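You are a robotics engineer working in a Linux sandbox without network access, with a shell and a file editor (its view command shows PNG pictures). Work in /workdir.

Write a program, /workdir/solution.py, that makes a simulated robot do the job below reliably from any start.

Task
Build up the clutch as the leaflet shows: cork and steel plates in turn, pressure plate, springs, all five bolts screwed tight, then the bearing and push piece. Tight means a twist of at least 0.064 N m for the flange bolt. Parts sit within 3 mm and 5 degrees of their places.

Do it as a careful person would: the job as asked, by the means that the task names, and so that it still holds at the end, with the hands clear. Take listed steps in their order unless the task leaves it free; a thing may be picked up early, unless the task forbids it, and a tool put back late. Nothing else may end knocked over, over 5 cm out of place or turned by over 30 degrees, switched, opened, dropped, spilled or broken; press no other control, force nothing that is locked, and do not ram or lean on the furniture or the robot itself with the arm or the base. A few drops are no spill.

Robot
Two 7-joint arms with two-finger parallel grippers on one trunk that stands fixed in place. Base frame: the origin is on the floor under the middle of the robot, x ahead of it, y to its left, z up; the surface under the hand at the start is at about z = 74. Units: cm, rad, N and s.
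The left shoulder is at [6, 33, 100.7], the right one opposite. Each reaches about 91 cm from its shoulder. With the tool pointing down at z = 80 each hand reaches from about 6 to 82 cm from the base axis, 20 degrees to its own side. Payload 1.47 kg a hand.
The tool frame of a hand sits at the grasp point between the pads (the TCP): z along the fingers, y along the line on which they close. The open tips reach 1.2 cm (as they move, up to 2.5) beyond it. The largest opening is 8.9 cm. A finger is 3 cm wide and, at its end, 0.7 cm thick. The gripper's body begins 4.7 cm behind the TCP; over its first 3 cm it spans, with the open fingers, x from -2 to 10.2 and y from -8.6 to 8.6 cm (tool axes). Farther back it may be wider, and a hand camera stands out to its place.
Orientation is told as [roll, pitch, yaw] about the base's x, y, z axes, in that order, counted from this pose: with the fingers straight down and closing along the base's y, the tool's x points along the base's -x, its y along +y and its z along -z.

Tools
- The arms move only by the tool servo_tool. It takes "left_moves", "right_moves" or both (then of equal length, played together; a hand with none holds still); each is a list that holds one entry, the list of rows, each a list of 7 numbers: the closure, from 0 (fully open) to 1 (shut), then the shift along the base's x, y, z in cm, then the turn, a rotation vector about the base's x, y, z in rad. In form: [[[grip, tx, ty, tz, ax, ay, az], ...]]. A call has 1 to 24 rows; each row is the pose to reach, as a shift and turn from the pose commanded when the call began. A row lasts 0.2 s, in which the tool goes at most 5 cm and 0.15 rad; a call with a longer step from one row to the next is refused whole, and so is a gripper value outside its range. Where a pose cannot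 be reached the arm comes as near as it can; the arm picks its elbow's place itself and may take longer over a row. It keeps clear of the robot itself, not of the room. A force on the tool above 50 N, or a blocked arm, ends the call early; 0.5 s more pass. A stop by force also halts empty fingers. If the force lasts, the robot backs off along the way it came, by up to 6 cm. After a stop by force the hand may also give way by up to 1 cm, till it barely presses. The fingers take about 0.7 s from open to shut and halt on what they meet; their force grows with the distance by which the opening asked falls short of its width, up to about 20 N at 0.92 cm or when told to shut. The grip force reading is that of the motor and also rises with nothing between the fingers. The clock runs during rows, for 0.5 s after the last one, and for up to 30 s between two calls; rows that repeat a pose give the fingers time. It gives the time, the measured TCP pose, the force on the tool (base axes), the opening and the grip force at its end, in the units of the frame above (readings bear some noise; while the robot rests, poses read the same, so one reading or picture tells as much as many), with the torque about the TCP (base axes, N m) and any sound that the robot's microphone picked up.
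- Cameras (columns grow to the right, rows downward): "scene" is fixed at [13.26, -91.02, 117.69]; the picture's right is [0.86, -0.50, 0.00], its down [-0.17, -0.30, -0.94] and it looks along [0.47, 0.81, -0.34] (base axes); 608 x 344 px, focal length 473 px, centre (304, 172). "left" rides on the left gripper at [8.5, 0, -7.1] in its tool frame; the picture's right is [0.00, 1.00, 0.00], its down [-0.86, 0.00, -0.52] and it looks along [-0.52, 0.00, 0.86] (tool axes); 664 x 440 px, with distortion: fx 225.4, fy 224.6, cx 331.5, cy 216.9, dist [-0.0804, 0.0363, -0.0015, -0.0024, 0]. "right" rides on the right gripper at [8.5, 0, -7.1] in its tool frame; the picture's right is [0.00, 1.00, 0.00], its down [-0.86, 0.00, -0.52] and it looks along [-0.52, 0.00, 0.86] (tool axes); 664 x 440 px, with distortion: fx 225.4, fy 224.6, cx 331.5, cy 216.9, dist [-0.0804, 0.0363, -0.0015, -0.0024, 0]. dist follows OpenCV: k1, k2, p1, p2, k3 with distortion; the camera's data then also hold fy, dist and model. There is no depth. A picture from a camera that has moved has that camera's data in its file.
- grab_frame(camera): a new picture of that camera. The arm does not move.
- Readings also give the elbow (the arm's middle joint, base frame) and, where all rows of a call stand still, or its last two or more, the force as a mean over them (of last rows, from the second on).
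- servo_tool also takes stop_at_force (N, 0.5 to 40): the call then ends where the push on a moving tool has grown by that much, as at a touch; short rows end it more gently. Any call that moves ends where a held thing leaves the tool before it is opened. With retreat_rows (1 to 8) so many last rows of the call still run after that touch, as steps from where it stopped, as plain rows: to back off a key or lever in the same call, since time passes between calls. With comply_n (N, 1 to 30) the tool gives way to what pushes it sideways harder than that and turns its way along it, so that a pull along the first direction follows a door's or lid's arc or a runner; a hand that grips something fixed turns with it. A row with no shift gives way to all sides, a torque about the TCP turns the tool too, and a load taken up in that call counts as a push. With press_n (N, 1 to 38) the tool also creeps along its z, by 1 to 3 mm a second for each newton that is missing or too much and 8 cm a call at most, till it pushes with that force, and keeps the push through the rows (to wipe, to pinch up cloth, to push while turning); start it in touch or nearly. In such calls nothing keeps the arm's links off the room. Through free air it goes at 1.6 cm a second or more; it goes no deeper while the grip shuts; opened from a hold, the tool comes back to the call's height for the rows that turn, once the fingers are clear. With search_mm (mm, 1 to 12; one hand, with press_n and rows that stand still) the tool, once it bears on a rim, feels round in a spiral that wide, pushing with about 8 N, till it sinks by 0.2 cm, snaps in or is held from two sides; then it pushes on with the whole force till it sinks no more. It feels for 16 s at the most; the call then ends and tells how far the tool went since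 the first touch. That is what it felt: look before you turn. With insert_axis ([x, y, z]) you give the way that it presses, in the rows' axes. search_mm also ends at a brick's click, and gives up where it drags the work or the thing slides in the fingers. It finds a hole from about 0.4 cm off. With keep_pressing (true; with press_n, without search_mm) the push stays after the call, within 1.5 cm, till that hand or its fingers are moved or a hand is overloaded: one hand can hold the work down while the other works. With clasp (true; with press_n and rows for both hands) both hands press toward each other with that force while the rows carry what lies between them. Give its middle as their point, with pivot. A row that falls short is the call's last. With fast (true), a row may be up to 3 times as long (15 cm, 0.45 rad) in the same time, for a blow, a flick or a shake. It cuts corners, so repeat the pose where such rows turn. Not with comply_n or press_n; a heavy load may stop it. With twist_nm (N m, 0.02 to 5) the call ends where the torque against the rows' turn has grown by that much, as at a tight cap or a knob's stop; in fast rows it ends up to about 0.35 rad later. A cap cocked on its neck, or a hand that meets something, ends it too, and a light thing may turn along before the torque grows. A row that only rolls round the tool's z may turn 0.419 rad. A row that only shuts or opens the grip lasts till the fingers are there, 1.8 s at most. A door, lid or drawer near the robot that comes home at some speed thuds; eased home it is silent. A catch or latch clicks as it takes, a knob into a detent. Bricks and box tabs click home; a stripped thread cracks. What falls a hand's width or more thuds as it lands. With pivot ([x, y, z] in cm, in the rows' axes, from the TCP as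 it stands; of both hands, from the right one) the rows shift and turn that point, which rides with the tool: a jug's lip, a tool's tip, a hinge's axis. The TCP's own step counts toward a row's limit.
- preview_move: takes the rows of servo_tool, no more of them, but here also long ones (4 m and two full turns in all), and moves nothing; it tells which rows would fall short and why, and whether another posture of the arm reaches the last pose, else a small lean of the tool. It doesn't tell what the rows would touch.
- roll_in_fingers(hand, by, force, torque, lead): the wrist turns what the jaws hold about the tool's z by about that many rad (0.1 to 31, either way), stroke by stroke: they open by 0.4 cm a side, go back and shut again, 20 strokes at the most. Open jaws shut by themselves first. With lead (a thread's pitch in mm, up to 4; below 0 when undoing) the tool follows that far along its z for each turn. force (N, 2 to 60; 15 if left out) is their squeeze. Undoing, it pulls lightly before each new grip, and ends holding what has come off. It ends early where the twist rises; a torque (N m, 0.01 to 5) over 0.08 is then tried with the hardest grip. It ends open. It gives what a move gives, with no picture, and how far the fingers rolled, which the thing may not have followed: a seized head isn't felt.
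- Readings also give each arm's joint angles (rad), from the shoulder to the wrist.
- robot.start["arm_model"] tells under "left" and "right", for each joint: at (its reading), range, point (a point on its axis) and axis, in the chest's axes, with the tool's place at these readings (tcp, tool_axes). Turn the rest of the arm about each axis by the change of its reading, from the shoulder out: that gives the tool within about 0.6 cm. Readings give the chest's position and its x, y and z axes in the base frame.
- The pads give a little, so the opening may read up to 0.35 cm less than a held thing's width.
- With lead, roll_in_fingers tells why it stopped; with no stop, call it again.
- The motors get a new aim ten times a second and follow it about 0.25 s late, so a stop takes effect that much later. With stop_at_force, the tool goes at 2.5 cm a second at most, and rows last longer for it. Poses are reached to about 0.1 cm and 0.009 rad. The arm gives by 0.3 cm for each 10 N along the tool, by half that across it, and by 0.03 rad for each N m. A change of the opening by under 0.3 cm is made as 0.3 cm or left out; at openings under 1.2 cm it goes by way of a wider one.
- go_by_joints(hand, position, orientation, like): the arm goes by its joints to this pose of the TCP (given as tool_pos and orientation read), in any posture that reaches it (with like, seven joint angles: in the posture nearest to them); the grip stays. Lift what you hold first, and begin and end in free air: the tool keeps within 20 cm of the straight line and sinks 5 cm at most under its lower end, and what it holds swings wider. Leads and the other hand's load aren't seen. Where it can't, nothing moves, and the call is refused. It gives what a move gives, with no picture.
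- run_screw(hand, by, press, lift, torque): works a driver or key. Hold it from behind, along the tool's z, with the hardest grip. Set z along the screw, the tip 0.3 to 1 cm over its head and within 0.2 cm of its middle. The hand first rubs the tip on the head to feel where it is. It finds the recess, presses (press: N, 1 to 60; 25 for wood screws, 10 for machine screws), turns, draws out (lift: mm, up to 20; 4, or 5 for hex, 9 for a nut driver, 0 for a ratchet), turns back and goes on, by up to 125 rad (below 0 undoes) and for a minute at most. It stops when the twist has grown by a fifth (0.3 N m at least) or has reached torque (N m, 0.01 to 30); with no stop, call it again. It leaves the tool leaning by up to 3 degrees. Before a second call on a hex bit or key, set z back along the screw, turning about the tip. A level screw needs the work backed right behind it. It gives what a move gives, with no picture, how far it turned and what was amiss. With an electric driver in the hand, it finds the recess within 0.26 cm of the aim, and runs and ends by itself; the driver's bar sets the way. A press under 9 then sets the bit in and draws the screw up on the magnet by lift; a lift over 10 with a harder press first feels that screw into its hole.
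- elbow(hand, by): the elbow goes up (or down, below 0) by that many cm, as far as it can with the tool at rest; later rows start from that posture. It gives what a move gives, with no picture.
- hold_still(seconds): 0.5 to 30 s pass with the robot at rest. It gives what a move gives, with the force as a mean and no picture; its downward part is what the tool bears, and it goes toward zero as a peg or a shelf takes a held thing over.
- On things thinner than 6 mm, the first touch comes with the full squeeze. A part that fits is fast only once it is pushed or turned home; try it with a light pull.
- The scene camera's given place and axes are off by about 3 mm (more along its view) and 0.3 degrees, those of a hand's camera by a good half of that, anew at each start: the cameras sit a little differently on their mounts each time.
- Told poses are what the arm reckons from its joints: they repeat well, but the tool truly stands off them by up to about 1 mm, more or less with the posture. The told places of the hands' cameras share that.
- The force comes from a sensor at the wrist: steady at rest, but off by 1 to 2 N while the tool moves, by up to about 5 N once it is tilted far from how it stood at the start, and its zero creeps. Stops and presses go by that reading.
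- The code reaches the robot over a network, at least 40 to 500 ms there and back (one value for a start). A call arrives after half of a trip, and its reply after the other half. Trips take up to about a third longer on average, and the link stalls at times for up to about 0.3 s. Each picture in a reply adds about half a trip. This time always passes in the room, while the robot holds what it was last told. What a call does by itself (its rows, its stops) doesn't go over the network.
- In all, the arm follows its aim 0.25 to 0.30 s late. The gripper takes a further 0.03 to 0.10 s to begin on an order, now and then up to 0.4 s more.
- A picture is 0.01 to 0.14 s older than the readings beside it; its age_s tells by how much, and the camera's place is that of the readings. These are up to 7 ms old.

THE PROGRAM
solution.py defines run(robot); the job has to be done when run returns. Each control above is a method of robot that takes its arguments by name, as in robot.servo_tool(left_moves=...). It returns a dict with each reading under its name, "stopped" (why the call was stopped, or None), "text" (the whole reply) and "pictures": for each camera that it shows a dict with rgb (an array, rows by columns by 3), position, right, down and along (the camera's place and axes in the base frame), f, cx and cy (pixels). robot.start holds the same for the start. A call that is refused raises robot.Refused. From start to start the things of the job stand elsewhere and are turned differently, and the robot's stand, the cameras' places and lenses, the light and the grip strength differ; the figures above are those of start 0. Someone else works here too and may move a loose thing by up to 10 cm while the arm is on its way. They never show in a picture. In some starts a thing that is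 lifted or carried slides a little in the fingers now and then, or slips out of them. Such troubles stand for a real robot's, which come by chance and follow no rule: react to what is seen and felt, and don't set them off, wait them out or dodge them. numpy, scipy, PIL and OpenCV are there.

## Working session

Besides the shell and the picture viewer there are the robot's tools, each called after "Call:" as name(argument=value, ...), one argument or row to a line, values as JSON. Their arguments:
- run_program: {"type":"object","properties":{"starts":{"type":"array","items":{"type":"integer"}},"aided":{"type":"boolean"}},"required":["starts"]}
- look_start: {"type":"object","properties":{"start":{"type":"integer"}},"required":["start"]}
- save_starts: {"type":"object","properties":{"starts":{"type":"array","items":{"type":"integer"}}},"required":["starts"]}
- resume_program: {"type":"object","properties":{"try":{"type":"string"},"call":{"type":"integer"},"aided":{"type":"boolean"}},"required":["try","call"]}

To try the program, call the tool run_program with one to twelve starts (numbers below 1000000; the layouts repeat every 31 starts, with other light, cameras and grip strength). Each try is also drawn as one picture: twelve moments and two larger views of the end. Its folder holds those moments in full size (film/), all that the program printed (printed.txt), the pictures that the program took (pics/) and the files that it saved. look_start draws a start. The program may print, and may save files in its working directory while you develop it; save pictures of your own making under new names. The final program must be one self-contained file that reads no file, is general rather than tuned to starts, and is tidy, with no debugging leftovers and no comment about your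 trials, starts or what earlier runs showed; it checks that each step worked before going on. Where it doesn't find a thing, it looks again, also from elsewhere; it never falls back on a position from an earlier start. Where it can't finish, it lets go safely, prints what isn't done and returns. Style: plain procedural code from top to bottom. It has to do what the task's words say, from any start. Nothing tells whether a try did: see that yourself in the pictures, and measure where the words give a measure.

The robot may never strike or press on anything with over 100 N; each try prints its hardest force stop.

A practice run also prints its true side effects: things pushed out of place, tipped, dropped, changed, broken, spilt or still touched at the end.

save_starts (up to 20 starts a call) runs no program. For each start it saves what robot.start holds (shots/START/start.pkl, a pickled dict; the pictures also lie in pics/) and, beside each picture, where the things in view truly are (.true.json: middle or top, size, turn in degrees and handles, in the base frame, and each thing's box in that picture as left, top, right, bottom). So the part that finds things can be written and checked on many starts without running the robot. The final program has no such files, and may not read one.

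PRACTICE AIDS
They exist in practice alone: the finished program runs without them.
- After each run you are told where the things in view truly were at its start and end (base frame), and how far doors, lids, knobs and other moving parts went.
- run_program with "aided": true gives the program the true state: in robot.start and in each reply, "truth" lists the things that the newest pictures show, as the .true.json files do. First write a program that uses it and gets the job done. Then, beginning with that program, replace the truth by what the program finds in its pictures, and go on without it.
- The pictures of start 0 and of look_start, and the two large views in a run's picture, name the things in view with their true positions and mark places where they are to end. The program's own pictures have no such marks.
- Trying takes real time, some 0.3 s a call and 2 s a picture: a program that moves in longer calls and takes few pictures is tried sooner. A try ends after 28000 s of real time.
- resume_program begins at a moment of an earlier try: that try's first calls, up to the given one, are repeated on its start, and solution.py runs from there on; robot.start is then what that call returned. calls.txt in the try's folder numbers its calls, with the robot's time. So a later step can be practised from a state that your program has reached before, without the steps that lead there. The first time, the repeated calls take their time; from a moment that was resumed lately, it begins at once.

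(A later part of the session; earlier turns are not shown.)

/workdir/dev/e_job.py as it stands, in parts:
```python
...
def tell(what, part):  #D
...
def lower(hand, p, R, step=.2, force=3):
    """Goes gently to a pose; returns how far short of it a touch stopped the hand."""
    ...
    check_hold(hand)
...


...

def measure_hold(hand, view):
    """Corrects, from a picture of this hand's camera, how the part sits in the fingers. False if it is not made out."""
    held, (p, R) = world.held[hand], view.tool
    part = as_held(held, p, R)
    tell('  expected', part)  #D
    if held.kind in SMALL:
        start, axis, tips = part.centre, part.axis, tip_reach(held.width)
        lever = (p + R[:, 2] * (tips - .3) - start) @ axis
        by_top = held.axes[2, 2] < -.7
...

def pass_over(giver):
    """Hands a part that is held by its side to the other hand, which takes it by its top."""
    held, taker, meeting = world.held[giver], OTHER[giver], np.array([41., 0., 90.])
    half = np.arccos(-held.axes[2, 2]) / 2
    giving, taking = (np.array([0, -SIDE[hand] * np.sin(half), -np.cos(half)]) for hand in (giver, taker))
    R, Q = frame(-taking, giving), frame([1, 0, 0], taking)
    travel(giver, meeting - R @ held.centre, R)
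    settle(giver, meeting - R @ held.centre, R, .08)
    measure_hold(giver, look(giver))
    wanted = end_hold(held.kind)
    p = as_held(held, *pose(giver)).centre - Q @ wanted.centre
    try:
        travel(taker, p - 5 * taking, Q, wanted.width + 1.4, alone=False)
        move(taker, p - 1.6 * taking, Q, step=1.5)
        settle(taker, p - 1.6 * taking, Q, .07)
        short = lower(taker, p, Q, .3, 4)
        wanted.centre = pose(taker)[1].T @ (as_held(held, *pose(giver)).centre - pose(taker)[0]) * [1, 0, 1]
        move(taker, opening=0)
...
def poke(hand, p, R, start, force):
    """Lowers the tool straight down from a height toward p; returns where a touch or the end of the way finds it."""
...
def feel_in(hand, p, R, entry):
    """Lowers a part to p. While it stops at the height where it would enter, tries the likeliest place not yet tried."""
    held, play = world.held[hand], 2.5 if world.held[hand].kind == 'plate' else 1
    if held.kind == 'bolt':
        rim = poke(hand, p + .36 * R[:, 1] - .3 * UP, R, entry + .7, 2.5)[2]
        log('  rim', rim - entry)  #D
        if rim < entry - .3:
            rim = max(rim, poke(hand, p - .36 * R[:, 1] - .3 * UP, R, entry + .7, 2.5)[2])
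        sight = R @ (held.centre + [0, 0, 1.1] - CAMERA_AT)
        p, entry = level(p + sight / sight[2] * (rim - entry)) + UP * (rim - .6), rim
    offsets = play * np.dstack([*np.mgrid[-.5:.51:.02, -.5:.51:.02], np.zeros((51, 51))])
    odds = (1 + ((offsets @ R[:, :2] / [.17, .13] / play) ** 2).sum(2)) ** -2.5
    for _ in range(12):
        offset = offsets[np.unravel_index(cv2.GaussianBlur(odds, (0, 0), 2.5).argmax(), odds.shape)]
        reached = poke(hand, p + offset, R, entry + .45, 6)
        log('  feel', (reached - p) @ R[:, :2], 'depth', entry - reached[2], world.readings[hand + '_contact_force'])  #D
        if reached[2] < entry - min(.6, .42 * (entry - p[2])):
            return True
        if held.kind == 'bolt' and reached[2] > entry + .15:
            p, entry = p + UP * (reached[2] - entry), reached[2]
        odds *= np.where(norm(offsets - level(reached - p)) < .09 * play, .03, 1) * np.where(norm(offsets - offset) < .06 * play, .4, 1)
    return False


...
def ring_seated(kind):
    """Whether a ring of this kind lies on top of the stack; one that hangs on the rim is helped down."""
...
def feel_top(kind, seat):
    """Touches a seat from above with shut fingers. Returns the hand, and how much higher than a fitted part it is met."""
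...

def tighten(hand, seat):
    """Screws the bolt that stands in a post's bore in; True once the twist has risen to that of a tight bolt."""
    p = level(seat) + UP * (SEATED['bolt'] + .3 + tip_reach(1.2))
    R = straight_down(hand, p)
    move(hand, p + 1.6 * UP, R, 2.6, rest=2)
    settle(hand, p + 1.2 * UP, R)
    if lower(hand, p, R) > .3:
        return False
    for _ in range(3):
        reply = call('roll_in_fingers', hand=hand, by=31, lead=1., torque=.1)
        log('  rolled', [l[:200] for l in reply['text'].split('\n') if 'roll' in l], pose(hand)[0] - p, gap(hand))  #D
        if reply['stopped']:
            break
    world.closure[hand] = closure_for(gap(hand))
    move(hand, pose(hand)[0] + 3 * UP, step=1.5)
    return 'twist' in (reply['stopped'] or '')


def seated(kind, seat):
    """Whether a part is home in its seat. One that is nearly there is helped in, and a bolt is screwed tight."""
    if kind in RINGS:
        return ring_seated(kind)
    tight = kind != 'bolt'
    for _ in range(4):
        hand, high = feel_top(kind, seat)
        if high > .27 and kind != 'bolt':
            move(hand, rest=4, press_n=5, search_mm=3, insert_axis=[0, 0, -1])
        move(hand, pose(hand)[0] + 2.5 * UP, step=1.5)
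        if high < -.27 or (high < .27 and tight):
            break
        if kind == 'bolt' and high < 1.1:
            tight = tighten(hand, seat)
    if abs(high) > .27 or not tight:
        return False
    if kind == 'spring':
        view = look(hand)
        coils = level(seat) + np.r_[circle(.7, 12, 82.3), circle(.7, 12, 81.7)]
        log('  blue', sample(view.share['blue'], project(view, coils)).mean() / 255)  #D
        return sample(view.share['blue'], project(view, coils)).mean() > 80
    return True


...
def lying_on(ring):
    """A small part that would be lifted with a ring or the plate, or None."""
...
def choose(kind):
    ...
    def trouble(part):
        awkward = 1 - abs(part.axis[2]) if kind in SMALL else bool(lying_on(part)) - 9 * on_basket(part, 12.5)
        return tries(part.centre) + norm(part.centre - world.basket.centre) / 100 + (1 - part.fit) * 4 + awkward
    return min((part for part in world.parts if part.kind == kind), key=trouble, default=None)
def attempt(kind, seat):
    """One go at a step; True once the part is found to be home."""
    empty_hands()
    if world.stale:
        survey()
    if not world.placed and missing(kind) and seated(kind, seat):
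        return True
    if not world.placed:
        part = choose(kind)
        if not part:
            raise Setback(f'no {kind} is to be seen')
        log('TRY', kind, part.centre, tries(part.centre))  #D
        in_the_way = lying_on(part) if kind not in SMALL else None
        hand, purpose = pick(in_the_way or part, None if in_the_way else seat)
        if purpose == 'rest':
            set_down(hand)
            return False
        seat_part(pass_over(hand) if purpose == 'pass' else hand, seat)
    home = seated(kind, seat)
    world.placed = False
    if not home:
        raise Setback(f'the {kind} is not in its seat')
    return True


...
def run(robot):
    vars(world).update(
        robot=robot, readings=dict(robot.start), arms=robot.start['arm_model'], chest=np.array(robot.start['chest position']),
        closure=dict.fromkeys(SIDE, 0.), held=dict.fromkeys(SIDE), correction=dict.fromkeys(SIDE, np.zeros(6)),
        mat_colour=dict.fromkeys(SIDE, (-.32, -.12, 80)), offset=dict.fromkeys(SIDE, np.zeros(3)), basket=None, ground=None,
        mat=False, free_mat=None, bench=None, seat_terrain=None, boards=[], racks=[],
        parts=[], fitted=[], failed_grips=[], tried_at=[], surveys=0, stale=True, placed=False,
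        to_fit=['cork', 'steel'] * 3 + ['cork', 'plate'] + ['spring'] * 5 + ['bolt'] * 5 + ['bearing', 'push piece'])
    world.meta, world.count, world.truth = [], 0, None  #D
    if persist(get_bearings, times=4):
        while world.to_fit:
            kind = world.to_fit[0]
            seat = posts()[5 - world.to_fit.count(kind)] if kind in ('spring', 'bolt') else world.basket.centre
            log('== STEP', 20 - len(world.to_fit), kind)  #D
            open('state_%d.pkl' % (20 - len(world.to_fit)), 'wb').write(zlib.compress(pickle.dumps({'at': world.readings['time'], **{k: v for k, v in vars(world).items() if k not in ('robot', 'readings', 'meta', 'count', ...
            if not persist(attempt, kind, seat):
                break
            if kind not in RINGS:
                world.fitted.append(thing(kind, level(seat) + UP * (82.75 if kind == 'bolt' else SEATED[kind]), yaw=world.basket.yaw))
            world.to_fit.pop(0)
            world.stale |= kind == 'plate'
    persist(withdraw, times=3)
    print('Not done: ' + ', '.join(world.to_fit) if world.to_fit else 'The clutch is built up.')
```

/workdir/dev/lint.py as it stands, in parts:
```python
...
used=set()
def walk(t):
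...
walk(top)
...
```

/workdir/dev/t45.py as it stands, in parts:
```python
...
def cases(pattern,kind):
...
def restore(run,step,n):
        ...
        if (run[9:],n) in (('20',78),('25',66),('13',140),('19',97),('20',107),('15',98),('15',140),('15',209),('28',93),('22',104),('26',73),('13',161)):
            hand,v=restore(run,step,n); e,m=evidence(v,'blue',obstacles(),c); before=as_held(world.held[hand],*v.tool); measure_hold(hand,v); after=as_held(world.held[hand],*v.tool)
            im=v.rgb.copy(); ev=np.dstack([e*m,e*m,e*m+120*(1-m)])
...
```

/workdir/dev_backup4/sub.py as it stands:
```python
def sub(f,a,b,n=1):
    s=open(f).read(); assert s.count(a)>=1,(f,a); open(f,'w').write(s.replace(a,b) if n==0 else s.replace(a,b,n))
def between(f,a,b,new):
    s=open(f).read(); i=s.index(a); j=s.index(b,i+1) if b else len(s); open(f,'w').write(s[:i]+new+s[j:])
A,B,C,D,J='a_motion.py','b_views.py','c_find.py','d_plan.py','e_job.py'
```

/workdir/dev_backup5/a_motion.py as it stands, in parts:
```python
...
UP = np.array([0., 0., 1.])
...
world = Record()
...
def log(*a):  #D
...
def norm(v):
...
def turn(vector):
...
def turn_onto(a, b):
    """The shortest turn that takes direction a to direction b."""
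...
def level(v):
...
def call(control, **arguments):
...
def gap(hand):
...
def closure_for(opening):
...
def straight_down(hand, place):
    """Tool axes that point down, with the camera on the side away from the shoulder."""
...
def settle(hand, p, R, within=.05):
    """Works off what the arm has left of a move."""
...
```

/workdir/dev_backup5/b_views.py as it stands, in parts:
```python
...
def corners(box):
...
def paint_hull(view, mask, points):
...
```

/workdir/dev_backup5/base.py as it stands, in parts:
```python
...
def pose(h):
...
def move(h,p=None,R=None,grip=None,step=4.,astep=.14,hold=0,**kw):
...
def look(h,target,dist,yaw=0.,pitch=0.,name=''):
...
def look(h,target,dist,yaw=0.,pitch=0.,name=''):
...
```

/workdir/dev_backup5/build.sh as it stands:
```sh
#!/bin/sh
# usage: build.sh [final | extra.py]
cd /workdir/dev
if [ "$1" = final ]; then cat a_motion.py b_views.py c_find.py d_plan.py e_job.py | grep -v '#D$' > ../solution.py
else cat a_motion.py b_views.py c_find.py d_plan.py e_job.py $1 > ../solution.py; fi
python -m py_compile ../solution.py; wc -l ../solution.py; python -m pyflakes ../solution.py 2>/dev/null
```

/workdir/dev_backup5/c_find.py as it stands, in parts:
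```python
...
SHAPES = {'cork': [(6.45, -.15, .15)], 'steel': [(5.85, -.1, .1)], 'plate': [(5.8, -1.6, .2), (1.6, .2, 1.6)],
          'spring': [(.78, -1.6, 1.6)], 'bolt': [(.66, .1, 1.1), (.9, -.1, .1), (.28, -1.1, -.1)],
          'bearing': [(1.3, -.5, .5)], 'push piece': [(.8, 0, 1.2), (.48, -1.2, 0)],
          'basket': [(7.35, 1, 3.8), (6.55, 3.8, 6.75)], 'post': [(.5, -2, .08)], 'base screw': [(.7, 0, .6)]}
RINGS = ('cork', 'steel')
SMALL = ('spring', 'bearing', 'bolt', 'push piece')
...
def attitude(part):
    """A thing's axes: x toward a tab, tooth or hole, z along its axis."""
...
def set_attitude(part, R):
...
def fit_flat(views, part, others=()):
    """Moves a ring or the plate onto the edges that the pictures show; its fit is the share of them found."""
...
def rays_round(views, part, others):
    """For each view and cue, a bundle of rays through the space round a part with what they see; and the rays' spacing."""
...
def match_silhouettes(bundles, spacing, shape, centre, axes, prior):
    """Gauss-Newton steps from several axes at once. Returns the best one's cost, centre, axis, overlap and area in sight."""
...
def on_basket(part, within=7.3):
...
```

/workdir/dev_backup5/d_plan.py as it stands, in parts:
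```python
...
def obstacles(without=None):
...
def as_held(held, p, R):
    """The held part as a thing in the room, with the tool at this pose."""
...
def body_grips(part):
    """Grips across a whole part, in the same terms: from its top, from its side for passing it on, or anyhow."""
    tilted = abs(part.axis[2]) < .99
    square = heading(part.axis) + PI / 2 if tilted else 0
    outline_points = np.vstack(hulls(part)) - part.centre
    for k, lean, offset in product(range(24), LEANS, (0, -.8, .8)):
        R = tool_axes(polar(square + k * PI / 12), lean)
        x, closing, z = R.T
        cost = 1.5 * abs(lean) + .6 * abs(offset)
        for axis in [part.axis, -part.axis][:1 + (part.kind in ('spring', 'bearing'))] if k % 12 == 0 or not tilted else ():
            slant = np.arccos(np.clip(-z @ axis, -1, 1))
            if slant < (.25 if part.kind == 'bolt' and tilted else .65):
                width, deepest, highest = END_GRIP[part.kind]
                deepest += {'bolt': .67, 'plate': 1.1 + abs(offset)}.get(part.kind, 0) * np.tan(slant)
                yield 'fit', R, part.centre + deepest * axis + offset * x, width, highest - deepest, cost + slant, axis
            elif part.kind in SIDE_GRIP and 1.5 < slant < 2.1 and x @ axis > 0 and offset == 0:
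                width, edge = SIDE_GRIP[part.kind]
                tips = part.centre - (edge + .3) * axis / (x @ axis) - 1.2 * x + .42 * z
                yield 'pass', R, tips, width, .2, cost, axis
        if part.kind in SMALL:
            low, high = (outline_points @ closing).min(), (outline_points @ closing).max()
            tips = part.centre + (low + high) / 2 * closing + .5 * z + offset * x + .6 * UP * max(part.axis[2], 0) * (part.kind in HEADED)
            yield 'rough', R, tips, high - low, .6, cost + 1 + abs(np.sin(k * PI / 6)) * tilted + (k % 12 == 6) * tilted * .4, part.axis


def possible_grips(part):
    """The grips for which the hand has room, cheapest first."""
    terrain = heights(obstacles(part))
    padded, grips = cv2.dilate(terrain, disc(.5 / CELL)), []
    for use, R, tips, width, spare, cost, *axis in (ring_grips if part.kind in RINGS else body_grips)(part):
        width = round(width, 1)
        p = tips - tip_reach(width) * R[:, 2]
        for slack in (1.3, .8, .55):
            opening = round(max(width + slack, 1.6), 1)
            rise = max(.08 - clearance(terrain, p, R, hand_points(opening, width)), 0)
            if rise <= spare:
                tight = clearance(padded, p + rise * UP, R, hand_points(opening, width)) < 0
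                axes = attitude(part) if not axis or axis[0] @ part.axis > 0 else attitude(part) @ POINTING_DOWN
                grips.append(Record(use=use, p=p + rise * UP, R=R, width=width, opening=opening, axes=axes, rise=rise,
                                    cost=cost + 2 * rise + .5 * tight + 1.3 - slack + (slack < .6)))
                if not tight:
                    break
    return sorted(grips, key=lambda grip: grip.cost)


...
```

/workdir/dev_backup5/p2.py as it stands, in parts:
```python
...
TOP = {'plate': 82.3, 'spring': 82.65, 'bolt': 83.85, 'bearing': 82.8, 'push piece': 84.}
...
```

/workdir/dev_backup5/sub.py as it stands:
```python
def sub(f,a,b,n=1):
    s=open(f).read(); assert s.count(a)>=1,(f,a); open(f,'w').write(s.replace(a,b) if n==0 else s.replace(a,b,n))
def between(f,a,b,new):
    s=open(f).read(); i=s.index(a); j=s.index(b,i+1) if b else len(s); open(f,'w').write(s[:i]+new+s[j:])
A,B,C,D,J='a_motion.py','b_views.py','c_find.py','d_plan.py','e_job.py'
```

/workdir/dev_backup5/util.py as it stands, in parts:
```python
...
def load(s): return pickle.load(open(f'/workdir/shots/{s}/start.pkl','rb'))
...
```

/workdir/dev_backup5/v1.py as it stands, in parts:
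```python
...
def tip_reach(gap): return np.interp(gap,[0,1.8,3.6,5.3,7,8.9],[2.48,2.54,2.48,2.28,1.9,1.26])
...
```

```bash
cd /workdir/dev
cat > /tmp/e2.py <<'E'
import sys; sys.path.insert(0,'/workdir/dev')
from sub import *
sub(J, "    measure_hold(giver, look(giver))\n", "")
between(J, "def tighten(hand, seat):", "    if kind == 'spring':\n        view = look(hand)", '''def tighten(hand, seat, high):
    """Screws the bolt in a post's bore further in; True once the twist has risen to that of a tight bolt."""
    p = level(seat) + UP * (TOP['bolt'] + high - .78 + tip_reach(1.2))
    R = straight_down(hand, p)
    move(hand, p + 1.6 * UP, R, 2.4, rest=2)
    settle(hand, p + 1.2 * UP, R)
    stopped = lower(hand, p, R) > .3 or call('roll_in_fingers', hand=hand, by=31, lead=1., torque=.1)['stopped']
    log('  rolled', [l[:200] for l in world.readings['text'].split('\\n') if 'roll' in l], pose(hand)[0] - p, gap(hand))  #D
    world.closure[hand] = closure_for(gap(hand))
    move(hand, pose(hand)[0] + 3 * UP, step=1.5)
    return 'twist' in str(stopped)


def seated(kind, seat):
    """Whether a part is home in its seat. One that is nearly there is helped in, and a bolt is screwed tight."""
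    if kind in RINGS:
        return ring_seated(kind)
    tight = kind != 'bolt'
    for _ in range(7 if kind == 'bolt' else 4):
        hand, high = feel_top(kind, seat)
        if high > .27 and kind != 'bolt':
            move(hand, rest=4, press_n=5, search_mm=3, insert_axis=[0, 0, -1])
        move(hand, pose(hand)[0] + 2.5 * UP, step=1.5)
        if high < -.36 or (high < .27 and tight) or (kind == 'bolt' and high > 1.1):
            break
        if kind == 'bolt':
            tight = tighten(hand, seat, high)
    world.placed = kind == 'bolt' and -.36 < high < 1.1
    if not (-.36 < high < .27 and tight):
        return False
''')
sub(J, """    if kind in RINGS:
        return ring_seated(kind)
    tight""", """    if kind in RINGS:
        home, world.placed = ring_seated(kind), False
        return home
    tight""")
sub(J, """    home = seated(kind, seat)
    world.placed = False
    if not home:
""", """    if not seated(kind, seat):
""")
sub(J, """            world.to_fit.pop(0)
""", """            world.to_fit.pop(0)
            world.placed = False
""")
sub(J, """            rim = max(rim, poke(hand, p - .36 * R[:, 1] - .3 * UP, R, entry + .7, 2.5)[2])
""", """            rim = max(rim, poke(hand, p - .36 * R[:, 1] - .3 * UP, R, entry + .7, 2.5)[2])
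        if rim > entry + .6:
            return False
""")
sub(J, """        awkward = 1 - abs(part.axis[2]) if kind in SMALL else bool(lying_on(part)) - 9 * on_basket(part, 12.5)
""", """        if kind in SMALL:
            awkward = 1 - abs(part.axis[2]) - 2 * on_basket(part)
        else:
            awkward = bool(lying_on(part)) - 9 * on_basket(part, 12.5)
""")
sub(D, "cost=cost + 2 * rise + .5 * tight", "cost=cost + (6 if part.kind == 'steel' else 2) * rise + .5 * tight")
sub(D, "yield 'rough', R, tips, high - low, .6, cost + 1", "spare = .38 if part.kind == 'spring' else .6\n            yield 'rough', R, tips, high - low, spare, cost + 1")
E
python /tmp/e2.py; grep -n "def on_basket" -A6 c_find.py; sed -n '/^def attempt/,/^def persist/p' e_job.py
```

```text
545:def on_basket(part, within=7.3):
546-    return norm(level(part.centre - world.basket.centre)) < within
547-
548-
549-def socketed(part):
550-    """Whether a bolt or the push piece stands in a hole of the holder."""
551-    return part.kind in HEADED and part.axis[2] > .99 and part.centre[2] < world.ground[cell_of(part.centre)] + .6
def attempt(kind, seat):
    """One go at a step; True once the part is found to be home."""
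    empty_hands()
    if world.stale:
        survey()
    if not world.placed and missing(kind) and seated(kind, seat):
        return True
    if not world.placed:
        part = choose(kind)
        if not part:
            raise Setback(f'no {kind} is to be seen')
        log('TRY', kind, part.centre, tries(part.centre))  #D
        in_the_way = lying_on(part) if kind not in SMALL else None
        hand, purpose = pick(in_the_way or part, None if in_the_way else seat)
        if purpose == 'rest':
            set_down(hand)
            return False
        seat_part(pass_over(hand) if purpose == 'pass' else hand, seat)
    if not seated(kind, seat):
        raise Setback(f'the {kind} is not in its seat')
    return True


def persist(step, *arguments, times=20):
```

```bash
cd /workdir; grep -h 'stopped:' runs/02[12]*/log.txt | sed 's/^[0-9]* *//; s/row [0-9]*/row N/; s/left\|right/X/g' | cut -c1-110 | sort | uniq -c | sort -rn | head; cat > dev/t50.py <<'E'
import glob,re,sys,numpy as np
R={}
g=lambda x:re.search(r'(?:expected|measured) ([a-z ]+) \[.*?\] tilt (\d+) .* fit ([\d.]+) pic (\d+) TRUTH (\[.*?\]) yaw \S+ tilt (\d+)',x)
for f in sorted(glob.glob('/workdir/runs/%s_start*/log.txt'%sys.argv[1])):
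    L=open(f).read().split('\n')
    for i,l in enumerate(L):
        if ' expected' in l and not any(' pass short' in x for x in L[i:i+4]):
            a,b=g(l),g(L[i+1])
            if a and b: R.setdefault(a.group(1),[]).append((f.split('/')[3],a.group(4),eval(a.group(5)),eval(b.group(5)),int(a.group(2)),int(b.group(2)),int(a.group(6)),b.group(3)))
for k in ('bearing','push piece','bolt'):
    v=R[k]; print(k,len(v),'rms exp',np.sqrt(np.mean(np.array([x[2] for x in v])**2,0)).round(2),'meas',np.sqrt(np.mean(np.array([x[3] for x in v])**2,0)).round(2))
    for x in v:
        if np.abs(x[2]).max()>.2 or np.abs(x[3]).max()>.2 or abs(x[5]-min(x[6],180-x[6]))>7: print('  ',*x)
E
python dev/t50.py '02[12]'
```

```text
    454 stopped: stopped in row N (X hand): the force on the tool changed by as much as was asked; the commanded 
    271 stopped: stopped in row N (X hand): the force on the tool changed by as much as was asked; the commanded
    255 stopped: stopped in row N (X hand): the force on the tool changed by as much as was asked; the commanded p
    114 stopped: the twist at the wrist rose to the torque asked for
     71 stopped: stopped in row N (X hand): it sank and bears again, or is held from two sides; the commanded pos
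     29 stopped: stopped in row N (X hand): it sank and bears again, or is held from two sides; the commanded pose
      4 stopped: the grip shut on nothing
      4 stopped: stopped in row N (X hand): the held thing X the tool; the commanded pose is now the measured o
      3 stopped: stopped in row N (X hand): the held thing X the tool; the commanded pose is now the measured 
      2 stopped: the jaws are shut, and hold nothing
bearing 21 rms exp [0.08 0.1  0.07] meas [0.13 0.15 0.15]
   021_start16 133 [-0.12, 0.05, 0.06] [-0.1, -0.14, 0.05] 0 9 180 0.83
   021_start3 146 [-0.13, -0.29, -0.04] [-0.14, -0.26, -0.03] 0 1 0 0.85
   021_start7 181 [-0.1, -0.13, -0.23] [-0.04, 0.06, -0.16] 0 1 0 0.87
   022_start13 198 [0.04, 0.02, 0.03] [-0.2, 0.5, -0.57] 0 47 0 0.55
   022_start15 283 [-0.07, -0.01, 0.0] [-0.36, -0.03, -0.29] 0 28 180 0.64
   022_start18 140 [-0.06, 0.07, -0.04] [-0.03, 0.16, -0.03] 0 13 2 0.59
   022_start25 156 [0.02, 0.06, 0.05] [-0.05, 0.04, -0.01] 0 18 4 0.61
   022_start28 244 [-0.13, 0.03, -0.04] [-0.24, 0.06, 0.01] 0 1 0 0.64
push piece 21 rms exp [0.06 0.1  0.05] meas [0.17 0.1  0.12]
   021_start0 141 [-0.06, -0.05, -0.07] [-0.12, 0.0, -0.05] 0 9 1 0.74
   021_start23 184 [-0.05, -0.0, -0.05] [-0.23, -0.12, -0.01] 0 6 4 0.82
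   021_start3 151 [0.03, -0.26, -0.04] [0.05, -0.22, -0.0] 0 2 1 0.62
   021_start7 206 [0.01, -0.03, -0.03] [0.04, -0.1, -0.02] 0 3 11 0.74
   022_start15 320 [0.0, 0.2, 0.0] [0.05, 0.14, -0.28] 0 26 2 0.31
   022_start19 199 [0.03, -0.13, -0.04] [0.07, 0.27, -0.4] 0 10 2 0.55
   022_start22 142 [0.1, -0.01, 0.02] [-0.6, -0.05, -0.22] 0 3 0 0.75
bolt 23 rms exp [0.12 0.07 0.19] meas [0.16 0.12 0.17]
   021_start0 126 [0.12, -0.17, -0.4] [-0.12, -0.33, -0.36] 0 2 13 0.79
   022_start13 171 [-0.06, 0.09, -0.18] [-0.24, -0.03, -0.15] 0 2 3 0.79
   022_start19 117 [-0.24, -0.07, -0.03] [-0.09, -0.03, -0.03] 0 1 1 0.75
   022_start20 146 [-0.14, -0.07, -0.24] [-0.21, -0.01, -0.23] 0 0 4 0.76
   022_start22 120 [0.03, 0.01, -0.46] [-0.21, 0.23, -0.43] 0 1 0 0.70
   022_start26 100 [0.22, 0.05, -0.41] [-0.41, -0.19, -0.35] 0 2 0 0.79
   022_start27 146 [-0.05, 0.12, -0.22] [-0.22, 0.16, -0.2] 0 1 9 0.75
   022_start28 164 [-0.12, 0.07, -0.13] [-0.25, 0.17, -0.11] 0 1 5 0.79
```

```bash
cd /workdir; cat > dev/t51.py <<'E'
import glob,re,sys,numpy as np,pickle
np.set_printoptions(precision=2,suppress=True)
rows=[]
g=lambda x:re.search(r'(?:expected|measured) ([a-z ]+) (\[.*?\]) tilt (\d+) .* fit ([\d.]+) pic (\d+)',x)
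for f in sorted(glob.glob('/workdir/runs/%s_start*/log.txt'%sys.argv[1])):
    L=open(f).read().split('\n'); M=pickle.load(open(f.replace('log.txt','meta.pkl'),'rb'))
    for i,l in enumerate(L):
        if ' expected bolt' in l and not any(' pass short' in x for x in L[i:i+4]):
            a,b=g(l),g(L[i+1])
            if not b or float(b.group(4))<=.62: continue
            R=M[int(a.group(5))-1]['pose'][1]; d=(np.array(eval(b.group(2)))-eval(a.group(2)))@R
            passed=any(' pass short' in x for x in L[i-6:i])
            fe=[];rim=0
            for x in L[i+2:]:
                if ' top ' in x or 'expected' in x or 'SETBACK' in x: break
                m=re.search(r'feel (\[.*?\]) depth (\S+)',x)
                if m: fe.append((eval(m.group(1)),float(m.group(2))))
                m=re.search(r' rim (\S+)',x)
                if m: rim=float(m.group(1))
            if fe and fe[-1][1]>.17 and abs(rim)<.6:
                used=d[:2].copy()
                if sys.argv[1].startswith('022'): used[0]-=np.clip(d[0]/2,-.1,.1)
                sight=np.array([-8.5,0,7.1+3.9]); used[0]+=sight[0]/sight[2]*rim
                true=used-np.array(fe[-1][0])
                rows.append((passed,len(fe),*d,rim,*true))
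A=np.array(rows,float)
for p in (0,1):
    B=A[A[:,0]==p]; print('passed',p,len(B),'pokes',np.bincount(B[:,1].astype(int)),'d mean',B[:,2:5].mean(0),'sd',B[:,2:5].std(0),'rim',B[:,5].mean().round(2),B[:,5].std().round(2),'true mean',B[:,6:].mean(0),'sd',B[:,6:].std(0))
    print('  x on dx,dz,rim',np.linalg.lstsq(np.c_[B[:,[2,4,5]],np.ones(len(B))],B[:,6],rcond=None)[0],' y on dy',np.polyfit(B[:,3],B[:,7],1))
E
python dev/t51.py '021'; python dev/t51.py 022
```

```text
passed 0 28 pokes [ 0 23  2  1  1  0  0  0  0  1] d mean [ 0.   -0.01  0.01] sd [0.2  0.02 0.02] rim -0.04 0.07 true mean [-0.03 -0.03] sd [0.2  0.06]
  x on dx,dz,rim [ 0.93 -0.2  -0.84 -0.06]  y on dy [ 2.34 -0.02]
passed 1 25 pokes [ 0 14  4  3  0  2  0  2] d mean [ 0.09 -0.    0.01] sd [0.1  0.02 0.01] rim 0.02 0.11 true mean [-0.01 -0.  ] sd [0.09 0.04]
  x on dx,dz,rim [ 0.47  0.54 -0.77 -0.04]  y on dy [1.33 0.  ]
passed 0 27 pokes [ 0 19  3  2  1  0  2] d mean [ 0.06 -0.01  0.01] sd [0.2  0.02 0.02] rim -0.01 0.12 true mean [-0.02 -0.02] sd [0.13 0.09]
  x on dx,dz,rim [ 0.54  2.93 -0.62 -0.09]  y on dy [3.82 0.01]
passed 1 33 pokes [ 0 21  3  2  2  2  0  1  0  2] d mean [ 0.08 -0.01  0.02] sd [0.08 0.02 0.01] rim -0.03 0.11 true mean [ 0.01 -0.04] sd [0.06 0.07]
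  x on dx,dz,rim [ 0.21  2.44 -0.38 -0.06]  y on dy [ 2.76 -0.02]
```

```bash
cd /workdir/dev; grep -n -A9 '^SHAPES' c_find.py; cat > /tmp/e3.py <<'E'
import sys; sys.path.insert(0,'/workdir/dev')
from sub import *
between(J, "def measure_hold(hand, view):", "def pass_over(giver):", '''def match_held(view, part):
    """Fits a small part that is held by its top to its silhouette; it may have slid or swung between the pads."""
    (p, R), start, axis = view.tool, part.centre, part.axis
    tips = tip_reach(world.held[view.hand].width)
    lever = (p + R[:, 2] * (tips - .3) - start) @ axis
    if part.kind == 'spring':
        shade = np.zeros_like(view.free)
        paint_hull(view, shade, corners((-1.5, .6, -1.2, 1.2, -2, tips)) @ R.T + p)
        view = Record(**{**vars(view), 'free': view.free * (1 - shade)})
    bundles, spacing = rays_round([view], part, obstacles())

    def prior(centres, axes):
        return np.hstack([(centres + lever * axes - start - lever * axis) @ R * [3, 15, 10], (axes - axis) @ R * [3, 30, 3]])

    part.fit = 0.
    if len(bundles[0].rays) >= 150:
        swings = np.array([turn(R[:, 1] * angle) @ axis for angle in (0, -.3, .3, -.6, .6)])
        _, part.centre, axis_found, part.fit, _ = match_silhouettes(bundles, spacing, SHAPES[part.kind], start, swings, prior)
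        set_attitude(part, turn_onto(axis, axis_found) @ attitude(part))


def measure_hold(view):
    """Corrects, from a picture of the hand's camera, how its part sits in the fingers. False if that is not made out."""
    held, (p, R) = world.held[view.hand], view.tool
    part = as_held(held, p, R)
    tell('  expected', part)  #D
    if held.kind in SMALL:
        match_held(view, part)
    else:
        fit_flat([view], part)
    tell('  measured', part)  #D
    centre, axes = R.T @ (part.centre - p), R.T @ attitude(part)
    trusted = part.fit > .62
    if held.kind == 'bolt':
        centre[0] -= np.clip((centre[0] - held.centre[0]) / 2, -.1, .1)
    elif held.kind in SMALL:
        # The grip tells the place of these better than a picture does, unless they have plainly moved.
        foot = min(low for _, low, _ in SHAPES[held.kind])
        trusted = part.fit > .75 and norm(centre - held.centre + foot * (axes - held.axes)[:, 2]) > .5
        log('   moved', trusted)  #D
    if trusted:
        held.centre, held.axes = centre, axes
    return trusted


''')
s=open(J).read().replace("measure_hold(hand, ","measure_hold("); open(J,'w').write(s)
E
python /tmp/e3.py; grep -n measure_hold *.py | grep -v '^x_resume' | cut -c1-140 | head -20; cat t45.py | head -30
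```

```text
11:SHAPES = {'cork': [(6.45, -.15, .15)], 'steel': [(5.85, -.1, .1)], 'plate': [(5.8, -1.6, .2), (1.6, .2, 1.6)],
12-          'spring': [(.78, -1.6, 1.6)], 'bolt': [(.66, .1, 1.1), (.9, -.1, .1), (.28, -1.1, -.1)],
13-          'bearing': [(1.3, -.5, .5)], 'push piece': [(.8, 0, 1.2), (.48, -1.2, 0)],
14-          'basket': [(7.35, 1, 3.8), (6.55, 3.8, 6.75)], 'post': [(.5, -2, .08)], 'base screw': [(.7, 0, .6)]}
15-RINGS = ('cork', 'steel')
16-SMALL = ('spring', 'bearing', 'bolt', 'push piece')
17-HEADED = ('bolt', 'push piece')
18-CUES = {'spring': ['blue'], 'bearing': ['seal', 'metal'], 'bolt': ['metal'], 'push piece': ['metal']}
19-LYING_TILT = {'spring': PI / 2, 'bearing': PI / 2, 'bolt': 1.885, 'push piece': PI / 2}
20-REPEATS = {'cork': 8, 'steel': 12, 'plate': 5}
e_job.py:263:def measure_hold(view):
e_job.py:419:        measure_hold(look(hand))
e_job.py:423:        if held.kind not in SMALL and not measure_hold(view):
e_job.py:425:            measure_hold(look(hand))
t45.py:21:            hand,v=restore(run,step,n); e,m=evidence(v,'blue',obstacles(),c); before=as_held(world.held[hand],*v.tool); measure_ho
t46.py:8:    R=v.tool[1]; b=as_held(h,*v.tool); measure_hold(hand,v); a=L[-1]
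x_hang.py:2:_measure, _seat, _attempt = measure_hold, seat_part, attempt
x_hang.py:4:def measure_hold(hand, view):
from dv import *
import re,sys
def cases(pattern,kind):
    for f in sorted(glob.glob(f'/workdir/runs/{pattern}/log.txt')):
        step=0; run=f.split('/')[-2]
        if not os.path.exists(f.replace('log.txt','state_0.pkl')): continue
        for l in open(f):
            w=l.split()
            if len(w)<3: continue
            if w[2]=='STEP': step=int(w[3])
            if w[1]=='expected' and kind in l and 'TRUTH' in l:
                V=re.findall(r'\[.*?\]',l); t=int(re.findall(r'tilt (\d+)',l)[1])
                yield run,step,int(re.search(r'pic (\d+)',l)[1]),np.array(eval(V[0]))+eval(V[1]),(min(t,180-t) if kind in('spring','bearing') else t)
def restore(run,step,n):
    view=replay(run,step); m=world.metas[n-1]; v=view(n); world.parts=[]
    world.held={m['hand']:Record(**m['held'])}; return m['hand'],v
if __name__=='__main__':
    quiet(); I=[]
    for run,step,n,c,t in cases('022*','spring'):
        if (run[9:],n) in (('20',78),('25',66),('13',140),('19',97),('20',107),('15',98),('15',140),('15',209),('28',93),('22',104),('26',73),('13',161)):
            hand,v=restore(run,step,n); e,m=evidence(v,'blue',obstacles(),c); before=as_held(world.held[hand],*v.tool); measure_hold(hand,v); after=as_held(world.held[hand],*v.tool)
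            im=v.rgb.copy(); ev=np.dstack([e*m,e*m,e*m+120*(1-m)])
            a=crop(v,im,c,2.6,200); b=crop(v,ev,c,2.6,200)
            for p,col in ((before,(0,255,0)),(after,(255,0,0))):
                k=crop(v,painted(v,[p])*255,c,2.6,200)>128; cv2.drawContours(b,cv2.findContours(k.astype(np.uint8),0,2)[0],-1,col,1)
            I+=[a,b]
    save('a',grid(I,6))
```

```bash
cd /workdir/dev; export OMP_NUM_THREADS=1; ./build.sh; python lint.py | grep -v "unused local"; cat > t52.py <<'E'
from t45 import *
import dv
for kind in ('spring','bolt','bearing','push piece'):
    n=0
    for run,step,k,c,t in cases('022_start2[05]',kind):
        hand,v=restore(run,step,k)
        if world.held[hand].axes[2,2]>-.7: continue
        dv.log=lambda *a:None; dv.tell=lambda *a:None
        print(kind,run,k,t,measure_hold(v),(as_held(world.held[hand],*v.tool).centre-c).round(2)); n+=1
        if n>3: break
E
python t52.py
```

```text
1950 ../solution.py
unused globals ['run']
world fields not initialised ['count', 'meta', 'results', 'truth']
spring 022_start20 66 1 False [ 0.06  0.26 -0.11]
spring 022_start20 72 0 False [0.05 0.12 0.01]
spring 022_start20 78 2 False [-0.02  0.02 -0.05]
spring 022_start20 80 4 False [ 0.02 -0.01 -0.17]
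bolt 022_start20 146 4 True [0.18 0.04 0.23]
bolt 022_start25 135 1 True [ 0.08 -0.05  0.06]
bearing 022_start20 175 1 False [ 0.05  0.2  -0.05]
bearing 022_start25 156 4 False [-0.02 -0.06 -0.05]
push piece 022_start20 180 3 False [ 0.02 -0.   -0.03]
push piece 022_start25 161 0 False [ 0.01 -0.04  0.01]
```

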